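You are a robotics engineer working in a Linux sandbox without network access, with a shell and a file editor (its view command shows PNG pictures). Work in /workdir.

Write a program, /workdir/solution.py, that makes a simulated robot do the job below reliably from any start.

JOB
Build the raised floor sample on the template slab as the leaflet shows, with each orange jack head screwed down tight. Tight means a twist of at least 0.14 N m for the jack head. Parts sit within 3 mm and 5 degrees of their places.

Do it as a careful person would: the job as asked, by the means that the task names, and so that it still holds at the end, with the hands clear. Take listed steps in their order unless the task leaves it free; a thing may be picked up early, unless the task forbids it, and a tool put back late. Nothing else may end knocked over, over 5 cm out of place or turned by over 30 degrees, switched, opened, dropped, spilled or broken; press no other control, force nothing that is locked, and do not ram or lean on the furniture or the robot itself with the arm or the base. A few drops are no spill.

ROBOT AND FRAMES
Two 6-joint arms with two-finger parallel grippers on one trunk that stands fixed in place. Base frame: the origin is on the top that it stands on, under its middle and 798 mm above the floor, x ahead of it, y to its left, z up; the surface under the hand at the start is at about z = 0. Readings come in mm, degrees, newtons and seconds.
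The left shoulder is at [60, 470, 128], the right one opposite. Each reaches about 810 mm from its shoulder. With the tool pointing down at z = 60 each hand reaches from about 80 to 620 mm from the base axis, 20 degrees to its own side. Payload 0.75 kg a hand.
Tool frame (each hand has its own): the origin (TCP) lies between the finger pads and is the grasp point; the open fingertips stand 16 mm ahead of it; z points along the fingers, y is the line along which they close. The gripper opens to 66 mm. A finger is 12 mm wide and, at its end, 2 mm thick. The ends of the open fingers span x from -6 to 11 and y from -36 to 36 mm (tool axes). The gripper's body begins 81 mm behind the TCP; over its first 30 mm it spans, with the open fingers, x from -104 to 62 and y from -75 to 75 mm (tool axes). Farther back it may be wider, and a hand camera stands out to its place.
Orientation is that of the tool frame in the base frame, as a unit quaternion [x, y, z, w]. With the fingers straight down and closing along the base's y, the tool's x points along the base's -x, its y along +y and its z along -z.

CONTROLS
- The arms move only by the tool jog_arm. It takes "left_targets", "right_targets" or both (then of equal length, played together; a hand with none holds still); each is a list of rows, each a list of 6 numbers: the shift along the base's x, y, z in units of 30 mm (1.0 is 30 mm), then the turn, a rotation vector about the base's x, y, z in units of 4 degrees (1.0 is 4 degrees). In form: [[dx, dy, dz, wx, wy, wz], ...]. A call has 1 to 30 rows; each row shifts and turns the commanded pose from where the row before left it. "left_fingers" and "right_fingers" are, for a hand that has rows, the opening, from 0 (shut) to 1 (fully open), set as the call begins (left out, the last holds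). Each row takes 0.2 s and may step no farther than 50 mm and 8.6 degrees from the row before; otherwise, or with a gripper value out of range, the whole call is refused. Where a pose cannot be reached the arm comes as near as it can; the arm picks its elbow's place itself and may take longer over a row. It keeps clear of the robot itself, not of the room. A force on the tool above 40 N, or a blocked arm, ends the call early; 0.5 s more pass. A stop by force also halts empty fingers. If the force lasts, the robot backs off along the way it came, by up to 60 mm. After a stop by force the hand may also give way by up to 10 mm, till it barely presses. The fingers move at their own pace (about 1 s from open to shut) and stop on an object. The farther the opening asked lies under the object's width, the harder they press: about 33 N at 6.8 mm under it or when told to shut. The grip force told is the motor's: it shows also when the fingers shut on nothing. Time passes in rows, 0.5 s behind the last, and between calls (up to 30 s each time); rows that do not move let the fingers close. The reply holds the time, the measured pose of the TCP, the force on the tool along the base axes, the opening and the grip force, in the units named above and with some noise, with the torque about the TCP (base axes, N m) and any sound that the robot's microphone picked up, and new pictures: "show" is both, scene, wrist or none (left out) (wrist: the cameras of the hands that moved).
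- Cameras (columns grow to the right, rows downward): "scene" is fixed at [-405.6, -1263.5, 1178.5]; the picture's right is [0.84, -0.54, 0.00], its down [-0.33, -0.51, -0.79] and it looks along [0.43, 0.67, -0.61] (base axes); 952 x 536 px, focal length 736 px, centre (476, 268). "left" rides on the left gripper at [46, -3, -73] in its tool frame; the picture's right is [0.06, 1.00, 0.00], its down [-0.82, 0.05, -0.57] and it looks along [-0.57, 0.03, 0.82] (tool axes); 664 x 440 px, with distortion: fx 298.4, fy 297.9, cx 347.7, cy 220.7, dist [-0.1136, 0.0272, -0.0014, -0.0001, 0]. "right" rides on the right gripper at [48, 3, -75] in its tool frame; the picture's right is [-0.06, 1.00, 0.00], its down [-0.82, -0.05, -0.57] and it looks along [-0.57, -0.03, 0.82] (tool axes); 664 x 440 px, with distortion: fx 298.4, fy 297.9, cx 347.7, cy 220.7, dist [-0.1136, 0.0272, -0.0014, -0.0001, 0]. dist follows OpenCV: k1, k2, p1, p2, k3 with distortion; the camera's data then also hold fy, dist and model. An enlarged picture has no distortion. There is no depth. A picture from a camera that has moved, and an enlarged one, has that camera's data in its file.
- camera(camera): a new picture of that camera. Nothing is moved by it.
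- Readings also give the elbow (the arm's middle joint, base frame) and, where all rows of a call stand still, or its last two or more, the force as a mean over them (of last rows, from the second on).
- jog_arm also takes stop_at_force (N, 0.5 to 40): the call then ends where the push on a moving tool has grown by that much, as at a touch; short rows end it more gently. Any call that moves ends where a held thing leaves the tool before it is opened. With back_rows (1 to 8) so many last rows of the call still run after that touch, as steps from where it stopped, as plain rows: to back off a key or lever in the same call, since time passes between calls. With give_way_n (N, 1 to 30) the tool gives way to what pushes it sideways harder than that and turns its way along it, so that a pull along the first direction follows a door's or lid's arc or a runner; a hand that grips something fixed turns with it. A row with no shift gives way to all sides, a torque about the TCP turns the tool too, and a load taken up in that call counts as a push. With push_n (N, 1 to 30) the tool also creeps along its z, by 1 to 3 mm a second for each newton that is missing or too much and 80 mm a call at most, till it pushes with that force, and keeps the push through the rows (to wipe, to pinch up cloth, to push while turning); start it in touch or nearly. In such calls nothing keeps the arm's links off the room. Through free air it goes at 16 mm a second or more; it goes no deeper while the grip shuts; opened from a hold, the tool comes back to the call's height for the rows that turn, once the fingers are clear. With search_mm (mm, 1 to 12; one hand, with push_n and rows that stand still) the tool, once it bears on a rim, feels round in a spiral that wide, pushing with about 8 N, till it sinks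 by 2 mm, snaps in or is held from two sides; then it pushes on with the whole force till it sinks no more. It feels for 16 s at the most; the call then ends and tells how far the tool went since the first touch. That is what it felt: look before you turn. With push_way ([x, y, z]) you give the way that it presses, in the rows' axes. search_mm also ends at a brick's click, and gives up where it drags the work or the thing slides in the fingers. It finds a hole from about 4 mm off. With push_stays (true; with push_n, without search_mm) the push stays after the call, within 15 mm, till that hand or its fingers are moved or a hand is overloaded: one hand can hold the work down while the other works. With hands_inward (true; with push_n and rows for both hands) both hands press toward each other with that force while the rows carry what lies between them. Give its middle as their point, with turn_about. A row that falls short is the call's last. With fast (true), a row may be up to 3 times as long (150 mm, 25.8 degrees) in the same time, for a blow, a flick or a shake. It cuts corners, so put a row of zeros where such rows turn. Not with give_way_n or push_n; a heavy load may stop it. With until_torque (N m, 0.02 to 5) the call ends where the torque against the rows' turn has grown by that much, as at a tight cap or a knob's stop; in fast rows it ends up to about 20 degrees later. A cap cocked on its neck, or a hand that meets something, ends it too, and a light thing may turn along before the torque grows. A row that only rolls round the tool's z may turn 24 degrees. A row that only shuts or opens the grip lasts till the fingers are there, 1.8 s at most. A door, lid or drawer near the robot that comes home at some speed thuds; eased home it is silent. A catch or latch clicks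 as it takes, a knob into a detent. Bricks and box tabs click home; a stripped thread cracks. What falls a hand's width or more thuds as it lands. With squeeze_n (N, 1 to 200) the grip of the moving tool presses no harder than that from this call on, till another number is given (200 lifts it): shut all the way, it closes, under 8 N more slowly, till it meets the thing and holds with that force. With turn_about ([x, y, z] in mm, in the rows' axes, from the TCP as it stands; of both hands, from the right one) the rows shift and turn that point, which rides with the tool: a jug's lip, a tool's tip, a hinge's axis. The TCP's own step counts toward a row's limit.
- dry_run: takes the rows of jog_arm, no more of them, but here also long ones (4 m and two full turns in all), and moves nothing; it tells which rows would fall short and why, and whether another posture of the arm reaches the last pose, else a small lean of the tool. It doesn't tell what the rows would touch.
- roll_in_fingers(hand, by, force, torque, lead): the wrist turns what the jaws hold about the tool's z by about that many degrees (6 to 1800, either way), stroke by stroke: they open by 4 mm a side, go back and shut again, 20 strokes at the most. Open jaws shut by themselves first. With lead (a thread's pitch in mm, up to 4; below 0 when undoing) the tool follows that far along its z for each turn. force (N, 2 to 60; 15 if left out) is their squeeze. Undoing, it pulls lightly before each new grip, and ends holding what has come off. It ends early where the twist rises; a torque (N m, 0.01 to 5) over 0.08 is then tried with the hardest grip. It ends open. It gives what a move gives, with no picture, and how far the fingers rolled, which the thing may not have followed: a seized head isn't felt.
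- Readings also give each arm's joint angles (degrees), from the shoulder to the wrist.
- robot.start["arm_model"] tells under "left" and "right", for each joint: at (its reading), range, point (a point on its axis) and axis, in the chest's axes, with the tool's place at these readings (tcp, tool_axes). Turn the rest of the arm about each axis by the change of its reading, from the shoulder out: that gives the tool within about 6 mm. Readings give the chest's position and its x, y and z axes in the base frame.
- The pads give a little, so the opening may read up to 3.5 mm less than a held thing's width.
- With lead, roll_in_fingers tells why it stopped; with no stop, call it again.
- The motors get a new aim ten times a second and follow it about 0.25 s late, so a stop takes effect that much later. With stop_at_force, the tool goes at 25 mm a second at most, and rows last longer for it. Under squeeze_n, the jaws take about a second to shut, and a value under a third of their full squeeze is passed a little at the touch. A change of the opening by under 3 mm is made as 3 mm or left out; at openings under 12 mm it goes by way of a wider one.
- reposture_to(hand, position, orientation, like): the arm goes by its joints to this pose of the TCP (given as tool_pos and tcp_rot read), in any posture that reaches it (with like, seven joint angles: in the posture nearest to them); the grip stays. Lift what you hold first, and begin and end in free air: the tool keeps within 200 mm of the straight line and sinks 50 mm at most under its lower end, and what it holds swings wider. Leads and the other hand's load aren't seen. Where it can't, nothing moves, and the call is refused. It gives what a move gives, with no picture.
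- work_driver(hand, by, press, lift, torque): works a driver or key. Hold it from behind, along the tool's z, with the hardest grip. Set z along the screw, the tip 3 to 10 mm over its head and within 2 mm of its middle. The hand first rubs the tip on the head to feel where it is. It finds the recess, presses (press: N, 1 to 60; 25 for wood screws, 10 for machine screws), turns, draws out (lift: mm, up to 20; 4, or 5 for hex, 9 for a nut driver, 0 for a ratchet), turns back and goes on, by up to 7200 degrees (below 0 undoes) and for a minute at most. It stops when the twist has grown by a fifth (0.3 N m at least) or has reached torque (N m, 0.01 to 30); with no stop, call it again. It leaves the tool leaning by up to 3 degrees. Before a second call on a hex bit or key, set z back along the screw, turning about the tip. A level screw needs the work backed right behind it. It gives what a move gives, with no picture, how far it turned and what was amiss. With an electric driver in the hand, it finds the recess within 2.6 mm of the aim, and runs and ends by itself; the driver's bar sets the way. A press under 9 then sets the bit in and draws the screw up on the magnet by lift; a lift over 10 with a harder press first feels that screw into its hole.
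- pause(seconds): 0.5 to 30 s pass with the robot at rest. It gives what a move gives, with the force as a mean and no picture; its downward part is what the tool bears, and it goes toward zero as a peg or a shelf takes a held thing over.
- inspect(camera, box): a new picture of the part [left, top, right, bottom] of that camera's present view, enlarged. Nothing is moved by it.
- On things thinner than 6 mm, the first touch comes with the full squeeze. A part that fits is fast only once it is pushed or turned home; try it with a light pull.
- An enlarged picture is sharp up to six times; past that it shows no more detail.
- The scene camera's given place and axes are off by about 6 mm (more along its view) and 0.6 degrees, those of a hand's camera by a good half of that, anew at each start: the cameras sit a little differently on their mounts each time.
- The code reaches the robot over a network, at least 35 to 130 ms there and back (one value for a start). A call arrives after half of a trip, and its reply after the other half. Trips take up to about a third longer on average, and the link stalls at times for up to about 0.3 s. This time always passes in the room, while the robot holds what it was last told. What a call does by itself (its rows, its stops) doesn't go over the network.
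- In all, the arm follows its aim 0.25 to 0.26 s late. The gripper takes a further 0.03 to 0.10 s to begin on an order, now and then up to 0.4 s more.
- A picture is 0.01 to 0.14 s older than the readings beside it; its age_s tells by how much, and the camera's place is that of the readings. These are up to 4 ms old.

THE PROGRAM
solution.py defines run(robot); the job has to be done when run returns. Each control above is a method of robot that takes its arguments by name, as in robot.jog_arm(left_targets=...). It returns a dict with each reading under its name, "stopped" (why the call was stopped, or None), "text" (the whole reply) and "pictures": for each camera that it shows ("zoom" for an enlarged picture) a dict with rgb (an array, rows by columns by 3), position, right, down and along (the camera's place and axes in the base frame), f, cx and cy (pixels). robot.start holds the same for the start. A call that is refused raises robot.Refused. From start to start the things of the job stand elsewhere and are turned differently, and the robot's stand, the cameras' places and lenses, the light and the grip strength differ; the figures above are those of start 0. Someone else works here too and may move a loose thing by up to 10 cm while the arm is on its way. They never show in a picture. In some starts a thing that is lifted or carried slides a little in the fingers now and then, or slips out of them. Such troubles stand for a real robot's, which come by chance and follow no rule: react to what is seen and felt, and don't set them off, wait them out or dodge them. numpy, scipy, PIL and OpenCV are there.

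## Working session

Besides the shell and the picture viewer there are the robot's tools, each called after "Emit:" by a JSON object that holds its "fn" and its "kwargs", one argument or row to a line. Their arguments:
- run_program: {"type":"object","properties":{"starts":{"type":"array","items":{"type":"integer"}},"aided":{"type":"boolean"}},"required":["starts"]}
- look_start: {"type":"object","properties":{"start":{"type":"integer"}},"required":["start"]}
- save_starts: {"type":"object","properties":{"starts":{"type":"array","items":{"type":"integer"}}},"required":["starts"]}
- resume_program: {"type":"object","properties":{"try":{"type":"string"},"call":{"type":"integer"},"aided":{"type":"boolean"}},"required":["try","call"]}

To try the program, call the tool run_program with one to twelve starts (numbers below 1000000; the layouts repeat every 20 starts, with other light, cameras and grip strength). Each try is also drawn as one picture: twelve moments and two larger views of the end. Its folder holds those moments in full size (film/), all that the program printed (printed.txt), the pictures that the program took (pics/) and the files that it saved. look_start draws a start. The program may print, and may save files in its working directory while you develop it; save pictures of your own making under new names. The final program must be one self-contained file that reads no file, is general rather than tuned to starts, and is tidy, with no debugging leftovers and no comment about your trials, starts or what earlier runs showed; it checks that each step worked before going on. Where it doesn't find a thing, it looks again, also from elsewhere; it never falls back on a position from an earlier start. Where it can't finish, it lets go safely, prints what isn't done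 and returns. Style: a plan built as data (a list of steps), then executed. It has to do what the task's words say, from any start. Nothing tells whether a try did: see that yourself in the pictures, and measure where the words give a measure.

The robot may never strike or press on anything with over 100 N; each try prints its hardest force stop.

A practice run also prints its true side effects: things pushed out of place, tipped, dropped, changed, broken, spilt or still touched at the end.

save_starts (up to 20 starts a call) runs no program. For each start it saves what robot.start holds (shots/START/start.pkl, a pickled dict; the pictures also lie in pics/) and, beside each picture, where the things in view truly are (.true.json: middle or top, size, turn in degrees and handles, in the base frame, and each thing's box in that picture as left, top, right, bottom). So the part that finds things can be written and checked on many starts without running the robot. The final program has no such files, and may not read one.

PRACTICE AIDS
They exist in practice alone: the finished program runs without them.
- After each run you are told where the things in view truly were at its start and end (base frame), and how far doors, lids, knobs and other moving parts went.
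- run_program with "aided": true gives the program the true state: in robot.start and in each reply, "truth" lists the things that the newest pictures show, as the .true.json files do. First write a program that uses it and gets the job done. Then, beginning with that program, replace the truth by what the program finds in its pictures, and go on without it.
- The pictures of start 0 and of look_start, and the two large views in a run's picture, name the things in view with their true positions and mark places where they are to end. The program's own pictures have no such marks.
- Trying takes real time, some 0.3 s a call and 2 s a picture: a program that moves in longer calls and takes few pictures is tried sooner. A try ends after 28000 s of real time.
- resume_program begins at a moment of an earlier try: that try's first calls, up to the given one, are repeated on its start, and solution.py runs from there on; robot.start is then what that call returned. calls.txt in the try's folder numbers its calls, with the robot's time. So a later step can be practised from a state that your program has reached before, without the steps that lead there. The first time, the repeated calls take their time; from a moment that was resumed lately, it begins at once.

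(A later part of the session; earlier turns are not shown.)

```bash
cd /workdir; wc -l src/*; cat src/e_arm.py
```

```text
   95 src/a_geom.py
  103 src/b_solid.py
   98 src/c_parts.py
  169 src/d_fit.py
  141 src/d_search.py
  253 src/e_arm.py
   89 src/f_site.py
  136 src/g_plan.py
  380 src/h_job.py
 1464 total


# ---------------------------------------------------------------- arms

UPPER_ARM, FOREARM, HAND = np.array([60.0, 0.0, 300.0]), 300.0, 200.0
JOINT_RANGE = np.array([(-172, 172), (-100, 67), (33, 164), (-172, 172), (12, 123), (-170, 170)], float)
DOWN, FULL_OPENING, ROW_UNITS = rot((0, 180, 0)), 66.0, np.array([30.0, 30, 30, 4, 4, 4])


def about_y(angle):
    return rot((0, angle, 0))


def about_z(angle):
    return rot((0, 0, angle))


def forward(q, shoulder):
    """The tool's pose at the joint angles q."""
    upper = about_z(q[0]) @ about_y(q[1])
    lower = upper @ about_y(q[2])
    hand = lower @ about_z(q[3]) @ about_y(q[4]) @ about_z(q[5])
    return pose(shoulder + upper @ UPPER_ARM + FOREARM * lower[:, 2] + HAND * hand[:, 2], hand)


def backward(T, shoulder):
    """Joint angles for a pose of the tool, elbow up; out of reach, those of the stretched arm."""
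    wrist = T[:3, 3] - HAND * T[:3, 2] - shoulder
    upper, bend = norm(UPPER_ARM), np.degrees(np.arctan2(UPPER_ARM[0], UPPER_ARM[2]))
    span = min(norm(wrist), upper + FOREARM)
    at_shoulder, at_elbow = np.degrees(np.arccos(np.clip([
        (upper ** 2 + span ** 2 - FOREARM ** 2) / (2 * upper * span),
        (upper ** 2 + FOREARM ** 2 - span ** 2) / (2 * upper * FOREARM)], -1, 1)))
    heading, slope = np.degrees([np.arctan2(wrist[1], wrist[0]), np.arctan2(norm(wrist[:2]), wrist[2])])
    q = [heading, slope - at_shoulder - bend, 180 - at_elbow + bend]
    R = (about_z(q[0]) @ about_y(q[1] + q[2])).T @ T[:3, :3]
    return np.r_[q, np.degrees([np.arctan2(R[1, 2], R[0, 2]), np.arccos(np.clip(R[2, 2], -1, 1)),
                                np.arctan2(R[2, 1], -R[2, 0])])]


def pointing(position, yaw=0.0, lean=0.0):
    """A tool pose with the fingers down; at yaw 0 the camera looks along x, and a lean lifts its view."""
    return pose(position, about_z(yaw) @ about_y(-lean) @ DOWN)


@dataclass
class Sighting:
    """Where the camera saw the slab at a reading of the tool, and how surely."""
    reading: np.ndarray
    slab: np.ndarray
    weight: np.ndarray


class Calibration:
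    """How an arm differs from its readings: joint offsets, the place of its base, the camera's mount."""

    SPREAD = np.array([1.0, 1.0, 1.0, 4.0, 3.0, 4.0, 100, 100, 3, 0.5, 0.5, 10, 3.5, 3.5, 6.0, 0.4, 0.4, 0.4])

    def __init__(self, values, shoulder, mount):
        self.values, self.shoulder, self.offsets = values, shoulder, values[:6]
        self.base, self.camera = motion(values[6:12], shoulder), mount @ pose(values[12:15], rot(values[15:]))

    def tool(self, reading):
        return self.base @ forward(backward(reading, self.shoulder) + self.offsets, self.shoulder)

    def joints(self, T):
        return backward(inv(self.base) @ T, self.shoulder) - self.offsets


class Arm:
    """One arm with its camera. Poses are true ones: the calibration turns them into readings and back."""

    def __init__(self, robot, name):
        self.robot, self.name, self.side = robot, name, 1 if name == "left" else -1
        self.shoulder = np.array([60.0, 470.0 * self.side, 128.0])
        self.take(robot.start)
        self.aim, self.lens = self.reading, robot.start["pictures"][name]
        self.mount = inv(self.reading) @ View(self.lens).T
        self.model = Calibration(np.zeros(len(Calibration.SPREAD)), self.shoulder, self.mount)
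        self.sightings, self.fingertips, self.gains = [], None, np.ones(3)

    def take(self, reply):
        turn = Rotation.from_quat(reply[self.name + "_tcp_rot"]).as_matrix()
        self.reading = pose(reply[self.name + "_tool_pos"], turn)
        self.opening, self.thrust = reply[self.name + "_grip_width"], reply[self.name + "_wrist_force"][2]
        self.reply = reply

    @property
    def tool(self):
        return self.model.tool(self.reading)

    @property
    def command(self):
        return self.model.tool(self.aim)

    def leeway(self, T):
        """How far the joint nearest to its limit stays from it; below zero the pose is out of reach."""
        q = self.model.joints(T)
        return float(min((q - JOINT_RANGE[:, 0]).min(), (JOINT_RANGE[:, 1] - q).min()))

    def within_reach(self, T):
        """The pose, drawn toward the shoulder as far as it takes to reach it."""
        toward = unit((self.shoulder - T[:3, 3] + HAND * T[:3, 2]) * (1, 1, 0))
        for _ in range(60):
            if self.model.joints(T)[2] > JOINT_RANGE[2, 0] + 2:
                break
            T = shifted(T, 4 * toward)
        return T

    def readings(self, start, goal, pace):
        """Readings on the straight way from one to the true goal, the wrist rolling the way its joint allows."""
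        ends = [start, forward(self.model.joints(goal), self.shoulder)]
        rolls = [backward(T, self.shoulder)[5] for T in ends]
        first, last = (T[:3, :3] @ about_z(-roll) for T, roll in zip(ends, rolls))
        swing, shift = rotvec(last @ first.T), ends[1][:3, 3] - start[:3, 3]
        for count in itertools.count(max(1, int(np.ceil(norm(shift) / pace)))):
            way = [pose(start[:3, 3] + s * shift, rot(swing * s) @ first @ about_z(np.interp(s, (0, 1), rolls)))
                   for s in np.linspace(0, 1, count + 1)]
            if max(norm(difference(b, a)[3:]) for a, b in zip(way, way[1:])) <= min(8.4, 1 + pace / 4):
                return way[1:]

    def jog(self, steps, opening=None):
        """Shift and turn the command by these steps, one to a row."""
        options = {} if opening is None else {self.name + "_fingers": float(np.clip(opening / FULL_OPENING, 0, 1))}
        for first in range(0, len(steps), 30):
            some = np.array(steps[first:first + 30], float)
            self.take(self.robot.jog_arm(**{self.name + "_targets": (some / ROW_UNITS).tolist()}, **options))
            if self.reply["stopped"] or any("out of reach" in key for key in self.reply):
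                self.aim = self.reading
                raise Mishap(f"the {self.name} arm stopped: {self.reply['stopped'] or 'out of reach'}")
            for step in some:
                self.aim = nudged(self.aim, step)

    def move(self, *poses, pace=45.0, rest=0, opening=None):
        """Go through the poses in straight lines, pace mm to a row."""
        way = [self.aim]
        for T in poses:
            way += self.readings(way[-1], T, pace)
        self.jog([difference(b, a) for a, b in zip(way, way[1:])] + [np.zeros(6)] * rest, opening)

    def grip(self, opening):
        self.jog([np.zeros(6)], opening)

    def rise(self, height, pace=14.0):
        self.move(*(self.within_reach(raised(self.command, h)) for h in (height / 2, height)), pace=pace)

    def descend(self, goal):
        """Come down on the goal through free air in stages, making up for the lag that each one shows."""
        bias = np.zeros(6)
        for height in (38, 20, 8, 0, 0, 0):
            self.move(nudged(raised(goal, height), bias), pace=9)
            miss = difference(self.tool, raised(goal, height))
            if height < 30 and miss[2] > 6 and self.thrust > 8:
                raise Mishap("the fingers met something")
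            if height == 0 and miss[2] < 1.2:
                break
            bias -= 0.8 * np.clip(miss, -10, 10)

    def lower(self, goal, rim, push, lever=30.0):
        """Feel down toward the goal, steering while above the rim, till the tool bears with the push.

        The lever is how far from the tool the aim matters. Tells how far above the goal it has stopped.
        """
        bias, free, dawdles = difference(self.command, goal) * (0, 0, 1, 0, 0, 0), [], 0
        self.move(self.within_reach(nudged(goal, bias)), pace=20)
        for _ in range(60):
            miss = difference(self.tool, goal)
            above = miss[2] - rim
            if above > 2 and self.thrust < 6 or not free:
                free.append(self.thrust)
            if self.thrust - np.median(free[-6:]) > push + 4 * (above > 3) or miss[2] < -4:
                break
            step = np.clip((above - 4) / 3, 2, 7)
            if above > -1:
                bias -= np.clip(miss, -3, 3) * (0.7, 0.7, 0, 0.5, 0.5, 0.5)
                if above < 5 and norm(miss[:2]) + lever * np.radians(abs(miss[5])) > 1.3 and dawdles < 6:
                    step, dawdles = 0.7, dawdles + 1
            bias[2] -= step
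            self.move(nudged(goal, bias), pace=8)
        return miss[2]

    def roll(self, by, torque):
        """Turn what lies between the fingers along its thread; tells whether it came to bear the torque."""
        self.take(self.robot.roll_in_fingers(hand=self.name, by=by, force=15, torque=torque, lead=THREAD_PITCH))
        self.aim = self.reading
        return "torque asked for" in (self.reply["stopped"] or "")

    def look(self, focus=None, radius=0.0):
        """A view from the hand: all it sees, or enlarged to a ball of that radius around the focus."""
        size = np.array(self.lens["rgb"].shape[1::-1])
        centre, half = size / 2, size / 2
        if focus is not None:
            local = apply(inv(self.tool @ self.model.camera), focus)
            half = size / 2 * np.clip(self.lens["f"] * radius / local[2] / (size[1] / 2), 0.2, 1)
            centre = (self.lens["cx"], self.lens["cy"]) + self.lens["f"] * local[:2] / local[2]
            centre = np.clip(centre, half, size - half)
        box = [int(round(v)) for v in np.r_[centre - half, centre + half]]
        return self.view_of(self.robot.inspect(camera=self.name, box=box)["pictures"]["zoom"])

    def view_of(self, picture):
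        view = View(picture, self.gains)
        view.reading, view.T = self.reading, self.tool @ self.model.camera
        view.blind = [(finger_cover(self.opening), inv(self.model.camera))]
        return view

    def balance(self, view):
        """Set the camera's colour gains so that the grey fingers look grey."""
        pixels = np.mgrid[8:view.size[0]:8, 8:view.size[1]:8].reshape(2, -1).T
        fingers = [(finger_wedges(self.opening, 70, -1.5), view.T @ inv(self.model.camera))]
        colours = view.sample(pixels[cast(fingers, view.eye, view.rays(pixels))[3] >= 0][None])[0]
        gains = self.gains * COLOURS[FINGER] / (np.median(colours, axis=0) + 1)
        self.gains = gains / gains.mean()

    def sight_fingers(self, view):
        """Find the open fingertips before the light slab; this ties the camera to the hand."""
        tips = finger_wedges(self.opening, 22)
        for tip in tips:
            tip.lines = [line for line in tip.lines if max(line[0][2], line[1][2]) > FINGERTIP[2] - 1]
        behind = [([box((-300, 300), (-300, 300), (100, 110), PINE, False)], np.eye(4))]
        view.T, view.blind = self.mount, []
        found = fit([view], [(tips, np.eye(4))], behind, [4, 4, 7, 0.4, 0.4, 0.4], view.eye, 10)
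        if found.support > 0.4:
            self.fingertips = apply(inv(self.mount) @ found.M, FINGERTIP)
        return found

    def sight_slab(self, view, slab, others, doubt):
        """Fit the slab in a view whose camera may be turned by doubt degrees, starting from many such turns."""
        bodies, read, reach = [(SLAB.solids, slab)], view.T, 3 + 0.035 * norm(view.eye - slab[:3, 3])

        def fitted(camera, spread, pivot, reach):
            view.T = camera
            found = fit([view], bodies, others, np.repeat(spread, 3), pivot, reach)
            return found, inv(found.M) @ camera

        turns = itertools.product(np.arange(-doubt, doubt + 1, 3), repeat=2)
        rough = [fitted(read @ pose(rotation=rot((*turn, 0))), (6, 2), read[:3, 3], reach)[1] for turn in turns]
        _, camera = max((fitted(T, (20, 5), slab[:3, 3], 4) for T in rough), key=lambda pair: pair[0].support)
        found, camera = fitted(camera, (20, 5), slab[:3, 3], 3)
        covariance = np.linalg.inv(found.information + 1e-3 * np.eye(6)) + np.diag(np.square([0.2] * 3 + [0.06] * 3))
        return Sighting(view.reading, inv(camera) @ slab, np.linalg.cholesky(np.linalg.inv(covariance)).T), found

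    def calibrate(self, slab):
        """Find the calibration that agrees with all sightings."""
        def misfit(values):
            model = Calibration(values, self.shoulder, self.mount)
            terms = [s.weight @ difference(model.tool(s.reading) @ model.camera @ s.slab, slab) for s in self.sightings]
            if self.fingertips is not None:
                terms.append((apply(model.camera, self.fingertips) - FINGERTIP) / 0.4)
            return np.concatenate([values / Calibration.SPREAD] + terms)

        best = least_squares(misfit, self.model.values, method="lm")
        self.model = Calibration(best.x, self.shoulder, self.mount)
        return best.fun
```

```bash
cd /workdir; cat src/h_job.py
```

```text
# ---------------------------------------------------------------- the job

# Poses of a hand as x, y (from the slab, y toward its own side), z, yaw (toward the other side) and lean.
OVERVIEWS = [(350, 330, 330, 90, 0), (300, 200, 330, 60, 0), (420, 250, 300, 110, 10)]
GAUGING = [(-15, 130, 150, 90, 8), (-15, 130, 150, 15, 8), (-15, 130, 150, 150, 8), (-75, 170, 210, 50, 0),
           (-115, 130, 120, 40, 20), (55, 150, 130, 110, 10)]
SURVEY = [(115, 280, 290, 0, 0), (-45, 330, 320, 0, 0), (30, 450, 330, 90, 0)]
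WIDER_SURVEY = SURVEY + [(0, 250, 330, 90, 0), (-70, 80, 300, 10, 0), (130, 450, 300, 0, 10), (-110, 250, 300, 0, -10)]
PARKING = (230, 430, 300, 20, 0)

TIGHT, ATTEMPTS, TIME_LIMIT = 0.24, 5, 3000


@dataclass
class Step:
    action: str
    kind: Kind = SLAB
    place: tuple = None

    def __str__(self):
        return f"{self.action} {self.kind.name}" + (f" at {self.place[:2]}" if self.place else "")


PLAN = ([Step("gauge")]
        + [Step("set", FOOT, (x, y, 0)) for y in (95, -95) for x in (60, -60)]
        + [Step(action, HEAD, (x, y, 0)) for y in (-95, 95) for x in (60, -60) for action in ("set", "screw")]
        + [Step("set", BATTEN, (x, 0, 90)) for x in (60, -60)]
        + [Step("set", BOARD, (0, y, 0)) for y in (28.5, -28.5)])


def open_places(site, kind):
    return [step.place for step in PLAN if step.action == "set" and step.kind is kind and not site.at(kind, step.place)]


def stance(arm, spot, origin=np.eye(4)):
    x, y, z, yaw, lean = spot
    return arm.within_reach(pointing((origin[0, 3] + x, origin[1, 3] + arm.side * y, z), -arm.side * yaw, lean))


def stepped_back(tool, kind):
    """The pose from which the camera sees the near end of a long part, too."""
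    return shifted(tool, unit(tool[:3, 0] * (1, 1, 0)) * 80 * kind.long)


@dataclass
class Hold:
    """A part in a hand, with its pose in the tool frame."""
    arm: Arm
    part: Part
    T: np.ndarray

    def follow(self):
        self.part.T = self.arm.tool @ self.T


class Builder:
    def __init__(self, robot):
        self.arms = [Arm(robot, "right"), Arm(robot, "left")]
        self.site, self.hold, self.busy = None, None, list(self.arms)

    @property
    def time(self):
        return max(arm.reply["time_s"] for arm in self.arms)

    # ---- getting about

    def travel(self, arm, goal, opening=None):
        """Take the hand and its load to the goal over all that is in the way, with the other hand parked."""
        for other in [other for other in self.busy if other is not arm]:
            self.park(other)
        self.busy = [arm]
        self.fly(arm, goal, opening)

    def park(self, arm):
        self.fly(arm, stance(arm, PARKING), FULL_OPENING)
        self.busy = [other for other in self.busy if other is not arm]

    def fly(self, arm, goal, opening):
        start, top = arm.tool, 140.0
        load = self.hold if self.hold and self.hold.arm is arm else None
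        if self.site:
            points = [HAND_BODY, finger_points(arm.opening)]
            if load:
                points.append(apply(load.T, lattice(*zip(load.part.kind.corners.min(0), load.part.kind.corners.max(0)))))
            relief, points = Relief(self.site.bodies(load and load.part), 15.0), np.vstack(points)
            way = [start] + [arm.model.tool(reading) for reading in arm.readings(arm.reading, goal, 15)]
            top = max(T[2, 3] + HEADROOM - relief.clearance(apply(T, points)) for T in way)
        poses = []
        if norm(difference(goal, start) * (1, 1, 0, 2, 2, 2)) > 25:
            rise, fall = top + 10 - start[2, 3], top - goal[2, 3]
            poses += [raised(start, height) for height in (30, rise) if 0 < height <= rise]
            poses += [raised(goal, max(fall, 15))]
        arm.move(*map(arm.within_reach, poses + [goal]), pace=35 if load else 45, rest=1, opening=opening)

    def withdraw(self, arm, height=HOVER):
        arm.move(*(arm.within_reach(raised(arm.tool, h)) for h in (height / 2, height)), pace=14, rest=1)

    # ---- finding things

    def find_slab(self, arm):
        """A view of the slab from a hand whose errors aren't known yet, and the slab's pose by that view."""
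        mat = [([box(*TABLE.T, (0, MAT_HEIGHT), TEAL, False)], np.eye(4))]
        for spot in OVERVIEWS:
            self.travel(arm, stance(arm, spot), FULL_OPENING)
            arm.balance(arm.look())
            view = arm.look()
            for find in search(view, SLAB, [], mat, np.array([(200.0, -320.0), (520.0, 320.0)]), 2, least=0.3):
                slab = levelled(SLAB.like(find.T, np.eye(4)), MAT_HEIGHT + SLAB_HEIGHT)
                sighting, found = arm.sight_slab(view, slab, mat, 3)
                if found.support > 0.5 and found.count > 40:
                    return sighting, slab
        raise Mishap("the slab isn't found")

    def gauge(self, _step):
        """Calibrate both arms on the slab, which also fixes where the slab is."""
        self.site = slab = None
        for arm in self.arms:
            sighting, seen = self.find_slab(arm)
            slab = seen if slab is None else slab
            arm.sightings, arm.fingertips = [sighting], None
            arm.calibrate(slab)
            for spot in GAUGING:
                self.travel(arm, stance(arm, spot, slab))
                if arm.fingertips is None:
                    arm.sight_fingers(arm.look(apply(arm.tool, FINGERTIP), 34))
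                    arm.calibrate(slab)
                sighting, found = arm.sight_slab(arm.look(), slab, [(GROUND, slab)], 4 if spot is GAUGING[0] else 2)
                if found.support > 0.5:
                    arm.sightings.append(sighting)
                    arm.calibrate(slab)
                if arm is self.arms[0]:
                    slab = levelled(inv(arm.model.base) @ slab, slab[2, 3])
                    arm.calibrate(slab)
            if len(arm.sightings) < 5 or arm.fingertips is None:
                raise Mishap(f"the {arm.name} camera didn't see the slab or the fingers well enough")
        self.site = Site(slab)

    def survey(self, spots):
        """Look over the table with both hands and list the loose parts anew."""
        site, finds = self.site, []
        loose = [part for part in site.parts if part.place is None]
        for arm in sorted(self.arms, key=lambda arm: arm not in self.busy):
            for spot in spots:
                self.travel(arm, stance(arm, spot, site.slab.T), FULL_OPENING)
                view = arm.look()
                for kind in LAYERS[1:]:
                    if open_places(site, kind):
                        finds += site.search(view, kind, view.eye + 60 * view.T[:3, 2], 380, 4, loose)
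        site.parts = [part for part in site.parts if part.place is not None]
        for find in sorted(finds, key=lambda find: -find.score):
            wanted = len(site.loose(find.kind)) < len(open_places(site, find.kind))
            if find.score > 0.55 and wanted and site.is_vacant(find):
                site.parts.append(Part(find.kind, find.T))

    def spot(self, arm, part, half, least):
        """Look for a part around where it was; tells whether it is seen."""
        finds = self.site.search(arm.look(), part.kind, part.middle, half, 3, [part], part.T)
        finds = [find for find in finds if find.score > least and find.support > 0.45]
        if finds:
            best = max(finds, key=lambda find: find.score + find.support - norm(find.middle - part.middle) / 1000)
            part.T = part.kind.like(best.T, part.T)
        return bool(finds)

    def refind(self, arm, part):
        """Look for a part from higher up and from two sides; one that isn't seen is struck off the list."""
        heading = np.degrees(np.arctan2(*(part.middle - arm.shoulder)[1::-1]))
        for yaw in (heading, heading - arm.side * 70):
            position = np.r_[part.middle[:2], 270] - about_z(yaw) @ (60, 0, 0)
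            self.travel(arm, arm.within_reach(pointing(position, yaw)), FULL_OPENING)
            if self.spot(arm, part, 230, 0.58):
                return
        self.site.parts.remove(part)
        raise Mishap(f"a {part.kind.name} isn't where it was")

    # ---- setting parts

    def choose(self, kind, place):
        site = self.site
        places = [place] + [other for other in open_places(site, kind) if other != place]
        for spots in (SURVEY, WIDER_SURVEY):
            if len(site.loose(kind)) < len(places):
                self.survey(spots)
        if not site.loose(kind):
            raise Mishap(f"no {kind.name} is found")
        way = allot(site, self.arms, kind, places)
        if way.part.toppled:
            way = righting(site, self.arms, way.part)
        if way.cost == np.inf:
            raise Mishap(f"no hand can bring a {kind.name} there")
        return way

    def fetch(self, kind, place):
        """Take a part for the place, looking at it from close by first."""
        for _ in range(7):
            way = self.choose(kind, place)
            arm, part = way.arm, way.part
            before = way.pick @ inv(way.grip)
            self.travel(arm, raised(way.pick, HOVER), opening_for(kind))
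            if not self.spot(arm, part, 130, 0.5):
                self.refind(arm, part)
                continue
            now = kind.like(part.T, before)
            if norm(difference(now, before)) < 12:
                self.take(arm, part, now @ way.grip)
                if way.put is not None:
                    return way
                self.set_down()
        raise Mishap(f"the {kind.name} doesn't stay in one place")

    def take(self, arm, part, tool):
        arm.descend(tool)
        arm.grip(0)
        if abs(arm.opening - part.kind.width) > 4:
            raise Mishap(f"the fingers missed the {part.kind.name}")
        T = inv(arm.tool) @ part.T
        T[1, 3] -= apply(T, (0, 0, part.kind.hold))[1]
        self.hold = Hold(arm, part, T)
        self.withdraw(arm, 30)
        if part.kind.long:
            self.examine(arm.look())

    def examine(self, view):
        """See how the part lies in the fingers."""
        hold, kind = self.hold, self.hold.part.kind
        hold.follow()
        others = self.site.bodies(hold.part)
        for shift, turn, reach in ((2, 3, 5), (6, 10, 16)):
            T, support = refit(view, kind, hold.part.T, others, shift, turn, 3, reach)
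            if support > 0.5:
                hold.T, hold.part.T = inv(hold.arm.tool) @ T, T
                return
        raise Mishap(f"the {kind.name} has shifted in the fingers")

    def insert(self, way, place):
        """Bring the held part into its seat, measuring part and seat in one picture before each try."""
        arm, hold, kind = way.arm, self.hold, way.part.kind
        turned = way.put @ inv(way.grip)
        hold.T = kind.like(hold.T, inv(way.grip))
        aside = (self.site.slab.T[:3, 3] - turned[:3, 3]) * (1, 1, 0) * kind.long
        for _ in range(4):
            self.travel(arm, stepped_back(shifted(turned, aside + UP * (kind.depth + 16)) @ inv(hold.T), kind))
            view = arm.look()
            self.examine(view)
            correction = self.site.locate(view, hold.part)
            tool = inv(correction) @ kind.like(self.site.seat(kind, place), turned) @ inv(hold.T)
            if arm.lower(tool, kind.depth, kind.push) < kind.drop:
                return
            self.withdraw(arm, kind.depth + 30)
        raise Mishap(f"the {kind.name} doesn't go into its seat")

    def release(self):
        arm, part = self.hold.arm, self.hold.part
        self.hold.follow()
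        self.hold = None
        arm.move(arm.tool, pace=5)
        arm.grip(opening_for(part.kind))
        self.withdraw(arm)

    def measure(self, arm, part, *guesses):
        """Find a part on the slab from where the hand is, starting from the best of the guesses."""
        view = arm.look()
        view.T = self.site.locate(view, part) @ view.T
        others = self.site.bodies(part)
        T, support = max((refit(view, part.kind, T, others, 3, 2, 2, 6) for T in guesses), key=lambda pair: pair[1])
        if support < 0.45:
            raise Mishap(f"the {part.kind.name} isn't seen in its place")
        part.T = part.kind.like(T, part.T)

    def press(self, arm, part, way):
        """Push a part that sticks on its pegs down with the shut fingers."""
        tool = pose(way.put[:3, 3], way.put[:3, :3])
        top = apply(part.T, (0, 0, part.kind.solids[0].corners[:, 2].max()))
        tips = apply(tool, finger_points(0))
        tool = shifted(tool, top - tips[tips[:, 2] < tips[:, 2].min() + 0.5].mean(0))
        arm.move(arm.within_reach(raised(tool, 30)), pace=15, opening=0)
        arm.grip(0)
        arm.lower(raised(tool, -part.kind.depth), part.kind.depth, 14)
        self.withdraw(arm, 30)

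    def set(self, step):
        """Bring a part to its place and see that it sits there."""
        kind, site = step.kind, self.site
        way = self.fetch(kind, step.place)
        arm, part = way.arm, way.part
        self.insert(way, step.place)
        self.release()
        for presses in range(3):
            if kind.long:
                self.travel(arm, stepped_back(raised(way.put, HOVER), kind), FULL_OPENING)
            self.measure(arm, part, kind.like(site.seat(kind, step.place), part.T), part.T)
            miss = difference(part.T, kind.like(site.seat(kind, step.place), part.T))
            if norm(miss[:2]) > 2.5 or abs(miss[5]) > 3:
                break
            if miss[2] < 2 and tilt_of(part.T) < (1.5 if kind.long else 4):
                part.place = step.place
                return
            if not kind.long or presses == 2:
                break
            self.press(arm, part, way)
        raise Mishap(f"the {kind.name} doesn't sit in its place")

    def screw(self, step):
        """Screw a jack head down till it bears the torque, and see that it has gone the whole way."""
        part = self.site.at(HEAD, step.place)
        judge, grasp = Judge(self.site, HEAD, part), apply(part.T, (0, 0, HEAD.hold))
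        cost, arm, tool = cheapest(
            (judge(arm, tool, 0) + (lean / 2.5) ** 2 + 0.3 * judge.blindness(tool) + (arm not in self.busy), arm, tool)
            for arm in self.arms for lean in (0, 2.5, 5) for yaw in range(0, 360, 30)
            for tool in [pointing(grasp, yaw, lean)])
        if cost == np.inf:
            raise Mishap("no hand reaches the jack head")
        self.travel(arm, raised(tool, HOVER), FULL_OPENING)
        self.measure(arm, part, part.T)
        arm.descend(pose(apply(part.T, (0, 0, HEAD.hold)), tool[:3, :3]))
        tight = arm.roll(1500, TIGHT)
        self.withdraw(arm)
        self.travel(arm, raised(tool, HOVER - THREAD_LENGTH), FULL_OPENING)
        home = raised(self.site.seat(HEAD, step.place), -THREAD_LENGTH)
        self.measure(arm, part, home, raised(home, THREAD_LENGTH / 2), raised(home, THREAD_LENGTH))
        if not tight or part.T[2, 3] - home[2, 3] > 2.5:
            raise Mishap("the jack head isn't down tight")

    # ---- mishaps

    def recover(self):
        """Free the hand that was at work, and find what it had again."""
        arm, hold = self.busy[0], self.hold
        if hold and abs(arm.opening - hold.part.kind.width) < 5:
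            return self.set_down()
        self.hold = None
        arm.grip(FULL_OPENING if arm.opening < 20 else arm.opening + 2 * GAP)
        self.withdraw(arm)
        if hold:
            hold.follow()
            kind, middle = hold.part.kind, hold.part.middle
            hold.part.T = shifted(kind.resting(yaw=yaw_of(hold.part.T)), np.r_[middle[:2], MAT_HEIGHT])
            self.refind(arm, hold.part)

    def set_down(self):
        """Put the held part on the mat."""
        arm, part = self.hold.arm, self.hold.part
        self.hold.follow()
        cost, tool = setting_down(self.site, arm, part, self.hold.T)
        if cost < np.inf:
            self.travel(arm, raised(tool, 20))
            arm.lower(tool, 0, 3.5)
        self.release()

    def attempt(self, step):
        """Do a step, with a few more tries after mishaps; tells whether it is done."""
        for _ in range(ATTEMPTS):
            if self.time > TIME_LIMIT:
                break
            try:
                getattr(self, step.action)(step)
                return True
            except Mishap as mishap:
                print(f"{step}: {mishap}")
                self.calm(self.recover)
        return False

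    def calm(self, action, *arguments):
        """Do an action that tidies up after a mishap, once more if it meets one itself."""
        for _ in range(2):
            try:
                return action(*arguments)
            except Mishap as mishap:
                print(mishap)


def run(robot):
    builder = Builder(robot)
    for index, step in enumerate(PLAN):
        if not builder.attempt(step):
            print("Not done: " + "; ".join(map(str, PLAN[index:])))
            break
    for arm in builder.arms:
        builder.calm(builder.park, arm)
```

```bash
cd /workdir; cat src/f_site.py src/g_plan.py
```

```text
# ---------------------------------------------------------------- what is known of the table


@dataclass(eq=False)
class Part:
    kind: Kind
    T: np.ndarray
    place: tuple = None         # where on the slab it sits, once it does

    @property
    def body(self):
        return self.kind.solids, self.T

    @property
    def middle(self):
        return apply(self.T, self.kind.middle)

    @property
    def toppled(self):
        return tilt_of(self.T) > 25


def levelled(T, z):
    return flat(T[0, 3], T[1, 3], z, yaw_of(T))


class Site:
    """The slab, what is built on it and the parts that still lie about."""

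    def __init__(self, slab):
        self.slab, self.parts = Part(SLAB, slab, place=(0, 0, 0)), []
        self.ground, self.leaflet = (GROUND, slab), (LEAFLET, slab)

    def loose(self, kind):
        return [part for part in self.parts if part.kind is kind and part.place is None]

    def built(self):
        return [self.slab] + [part for part in self.parts if part.place is not None]

    def at(self, kind, place):
        return next((part for part in self.parts if part.kind is kind and part.place == place), None)

    def bodies(self, *without):
        return [self.ground, self.leaflet] + [part.body for part in [self.slab] + self.parts if part not in without]

    def seat(self, kind, place):
        """The pose for a part at a place: as drawn, but drawn toward where the pegs below it were seen."""
        below = LAYERS[:LAYERS.index(kind)]
        height = sum(layer.pegs[0][2] for layer in below) - (THREAD_LENGTH if HEAD in below else 0)
        T = self.slab.T @ flat(place[0], place[1], height, place[2])
        pegs = np.vstack([apply(part.T, part.kind.pegs) for part in self.built() if part.kind is below[-1]])
        sockets = apply(T, kind.sockets)
        pegs = pegs[np.linalg.norm(pegs[None] - sockets[:, None], axis=2).argmin(1)]
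        shift = np.clip(pegs - sockets, -2, 2) * (0.6, 0.6, 0.3)
        span, skew = sockets[-1] - sockets[0], shift[-1] - shift[0]
        spin = np.degrees(np.cross(span, skew)[2] / max(span @ span, 1))
        return nudged(T, np.r_[shift.mean(0), 0, 0, spin])

    def locate(self, view, part):
        """Follow the slab, which may have slid; returns the correction that the view's pose needs near the part."""
        built = self.built()
        marks = [other for other in built if other is not part]
        fits = []
        for spread, reach in (([2, 2, 1, 0.3, 0.3, 0.4], 5), ([12, 12, 2, 0.3, 0.3, 4], 22)):
            fits.append(fit([view], [mark.body for mark in marks], self.bodies(*marks), spread, part.middle, reach, 5))
            if fits[-1].support > 0.58:
                break
        found = max(fits, key=lambda one: one.support)
        if found.support < 0.4 or found.count < 25:
            raise Mishap("the slab isn't seen where it was")
        slide = levelled(found.M @ self.slab.T, self.slab.T[2, 3]) @ inv(self.slab.T)
        for other in built:
            other.T = slide @ other.T
        return slide @ inv(found.M)

    def search(self, view, kind, centre, half, most, without=(), expected=None):
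        area = np.clip([centre[:2] - half, centre[:2] + half], *TABLE)
        ground = [self.ground] + ([] if kind.material == PINE else [self.slab.body])
        known = [self.leaflet] + [part.body for part in self.parts if part not in without]
        known += [self.slab.body] if kind.material == PINE else []
        return search(view, kind, known, ground, area, most, expected)

    def is_vacant(self, find):
        """Whether no known part takes up the room of the find."""
        core = apply(find.T, find.kind.middle + 0.4 * (find.kind.corners - find.kind.middle))
        heights = Relief([part.body for part in self.parts]).under(np.vstack([core, find.middle]))
        return (heights > find.middle[2] - 4).mean() < 0.25


# ---------------------------------------------------------------- choosing how to hold things

HOVER, HEADROOM, GAP = 55.0, 25.0, 7.5
CLUTTER_HEIGHT, CLEAR_WIDTH = 58.0, 470.0


def lattice(x, y, z):
    return np.array(list(itertools.product(*(np.linspace(a, b, 1 + int(np.ceil((b - a) / 14))) for a, b in (x, y, z)))))


# Points on the gripper's body, its camera and the wrist, in the tool frame.
HAND_BODY = np.vstack([lattice((-104, 62), (-75, 75), (z, z)) for z in (-81, -111)]
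                      + [lattice((x, x), (-24, 24), (z, z)) for x, z in ((63, -61), (76, -80))]
                      + [lattice((-45, 45), (-45, 45), (-200, -200))])


def finger_points(opening):
    wedges = [wedge.corners.reshape(2, 4, 3) for wedge in finger_wedges(opening, 80)]
    return np.vstack([tip + s * (root - tip) for tip, root in wedges for s in np.linspace(0, 1, 11)])


def opening_for(kind):
    return min(kind.width + 2 * GAP, FULL_OPENING)


def grips(kind):
    """The poses of the tool on an upright part, each with what its offset from the middle costs."""
    return [(pose((offset, 0, kind.hold), about_y(-lean) @ DOWN) @ pose(-np.array(kind.pad)), (offset / 15) ** 2)
            for offset in kind.offsets for lean in np.linspace(-kind.lean, kind.lean, 13)
            if lean >= 0 or not offset]


class Judge:
    """Tells what a pose of a hand costs in lean, reach and nearness to things; inf where it can't be taken."""

    def __init__(self, site, kind, *without):
        self.relief, self.slab = Relief(site.bodies(*without), 3.0), site.slab.T
        self.fingers = finger_points(opening_for(kind))

    def __call__(self, arm, T, rise):
        lean = 180 - tilt_of(T)
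        if lean > 52 or abs(T[2, 1]) > 0.25:
            return np.inf
        leeway = arm.leeway(T)
        leeway = min(leeway, arm.leeway(raised(T, rise))) if leeway > 0 else leeway
        if leeway <= 0:
            return np.inf
        points = apply(T, HAND_BODY)
        beside = np.abs(apply(inv(self.slab), points)[:, 1]) > CLEAR_WIDTH
        body = (points[:, 2] - np.maximum(self.relief.under(points), beside * CLUTTER_HEIGHT)).min()
        fingers = self.relief.clearance(apply(T, self.fingers))
        if body < 2 or fingers < -4:
            return np.inf
        return ((lean / 15) ** 2 + 40 * T[2, 1] ** 2 + 0.3 * max(15 - leeway, 0) + max(3 - fingers, 0)
                + 0.2 * max(18 - body, 0) + abs(arm.model.joints(T)[5]) / 300)

    def blindness(self, T):
        """What it costs that the camera looks away from the slab."""
        inward = (self.slab[:3, 3] - T[:3, 3])[:2]
        return (1 + unit(T[:2, 0]) @ unit(inward)) * min(norm(inward) / 60, 1.5)


@dataclass
class Way:
    """How a part gets to its seat: which arm takes it, by which grip, and the tool's pose at both ends."""
    cost: float
    part: Part = None
    arm: "Arm" = None
    grip: np.ndarray = None
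    pick: np.ndarray = None
    put: np.ndarray = None


def cheapest(options):
    return min(options, key=lambda option: option[0])


def picks(site, arms, part):
    """For each arm and grip, the cost and the pose of the best way to take the part, once it is upright."""
    judge = Judge(site, part.kind, part)
    T = flat(*part.middle[:2], MAT_HEIGHT + 30) if part.toppled else part.T
    tools = [[T @ turn @ grip for turn in part.kind.turns] for grip, _ in grips(part.kind)]
    return [cheapest((judge(arm, tool, HOVER - 15), tool) for tool in ways) for arm in arms for ways in tools]


def puts(site, arms, kind, seat, *without):
    """For each arm and grip, the cost and the pose of the best way to hold a part in the seat."""
    judge = Judge(site, kind, *without, *[part for part in site.built() if part.kind is kind is BOARD])
    return [cheapest((judge(arm, tool, kind.depth + 15) + judge.blindness(tool) + cost, tool)
                     for tool in (seat @ turn @ grip for turn in kind.turns))
            for arm in arms for grip, cost in grips(kind)]


def best_way(part, arms, takings, puttings):
    choices = [(arm, grip) for arm in arms for grip, _ in grips(part.kind)]
    return min((Way(taking[0] + putting[0], part, arm, grip, taking[1], putting[1])
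                for (arm, grip), taking, putting in zip(choices, takings, puttings)), key=lambda way: way.cost)


def allot(site, arms, kind, places):
    """Share the loose parts out among the places that are still open; returns the way to the first place."""
    parts = site.loose(kind)
    takings = [picks(site, arms, part) for part in parts]
    puttings = [puts(site, arms, kind, site.seat(kind, place), *parts) for place in places[:len(parts)]]
    ways = [[best_way(part, arms, taking, putting) for part, taking in zip(parts, takings)] for putting in puttings]
    costs = [[min(way.cost, 100) for way in row] for row in ways]
    return ways[0][linear_sum_assignment(costs)[1][0]]


def righting(site, arms, part):
    """The way to take a toppled part so that the hand can stand it up."""
    judge, grasp, axis = Judge(site, part.kind, part), apply(part.T, (0, 0, part.kind.hold)), part.T[:3, 2]
    heading = np.degrees(np.arctan2(axis[1], axis[0]))
    tools = [pointing(grasp, heading + turn, lean) for turn in (0, 180) for lean in range(-45, 46, 5)]
    return min((Way(judge(arm, tool, HOVER - 15) + ((180 - tilt_of(inv(part.T) @ tool)) / 15) ** 2,
                    part, arm, inv(part.T) @ tool, tool) for arm in arms for tool in tools), key=lambda way: way.cost)


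def setting_down(site, arm, part, held):
    """The tool's pose for putting a held part on a free piece of the mat, as upright as it can be."""
    kind, grip = part.kind, inv(held)
    judge, relief = Judge(site, kind, part), Relief(site.bodies(part), 20.0)
    outline = lattice(*zip(kind.corners.min(0) * (1, 1, 0), kind.corners.max(0) * (1, 1, 0)))
    spots = [site.ground[1] @ flat(x, y, -SLAB_HEIGHT, yaw) for x in range(-90, 201, 30)
             for y in range(-380, 381, 30) for yaw in range(0, 360, 45)]
    spots = [T for T in spots if np.abs(relief.under(apply(T, outline)) - MAT_HEIGHT).max() < 1]
    spots.sort(key=lambda T: norm(T[:3, 3] - part.middle))
    lean, hinge = 180 - tilt_of(grip), unit(np.cross(UP, grip[:3, 2]))
    options = [(np.inf, None)]
    for left in {max(lean - most, 0) for most in (30, 38, 45, 50)}:
        lying = kind.resting(hinge * left)
        options += [(judge(arm, tool, 30) + left + norm(difference(tool, arm.tool)) / 150, tool)
                    for tool in (T @ lying @ grip for T in spots[:300])]
    return cheapest(options)
```

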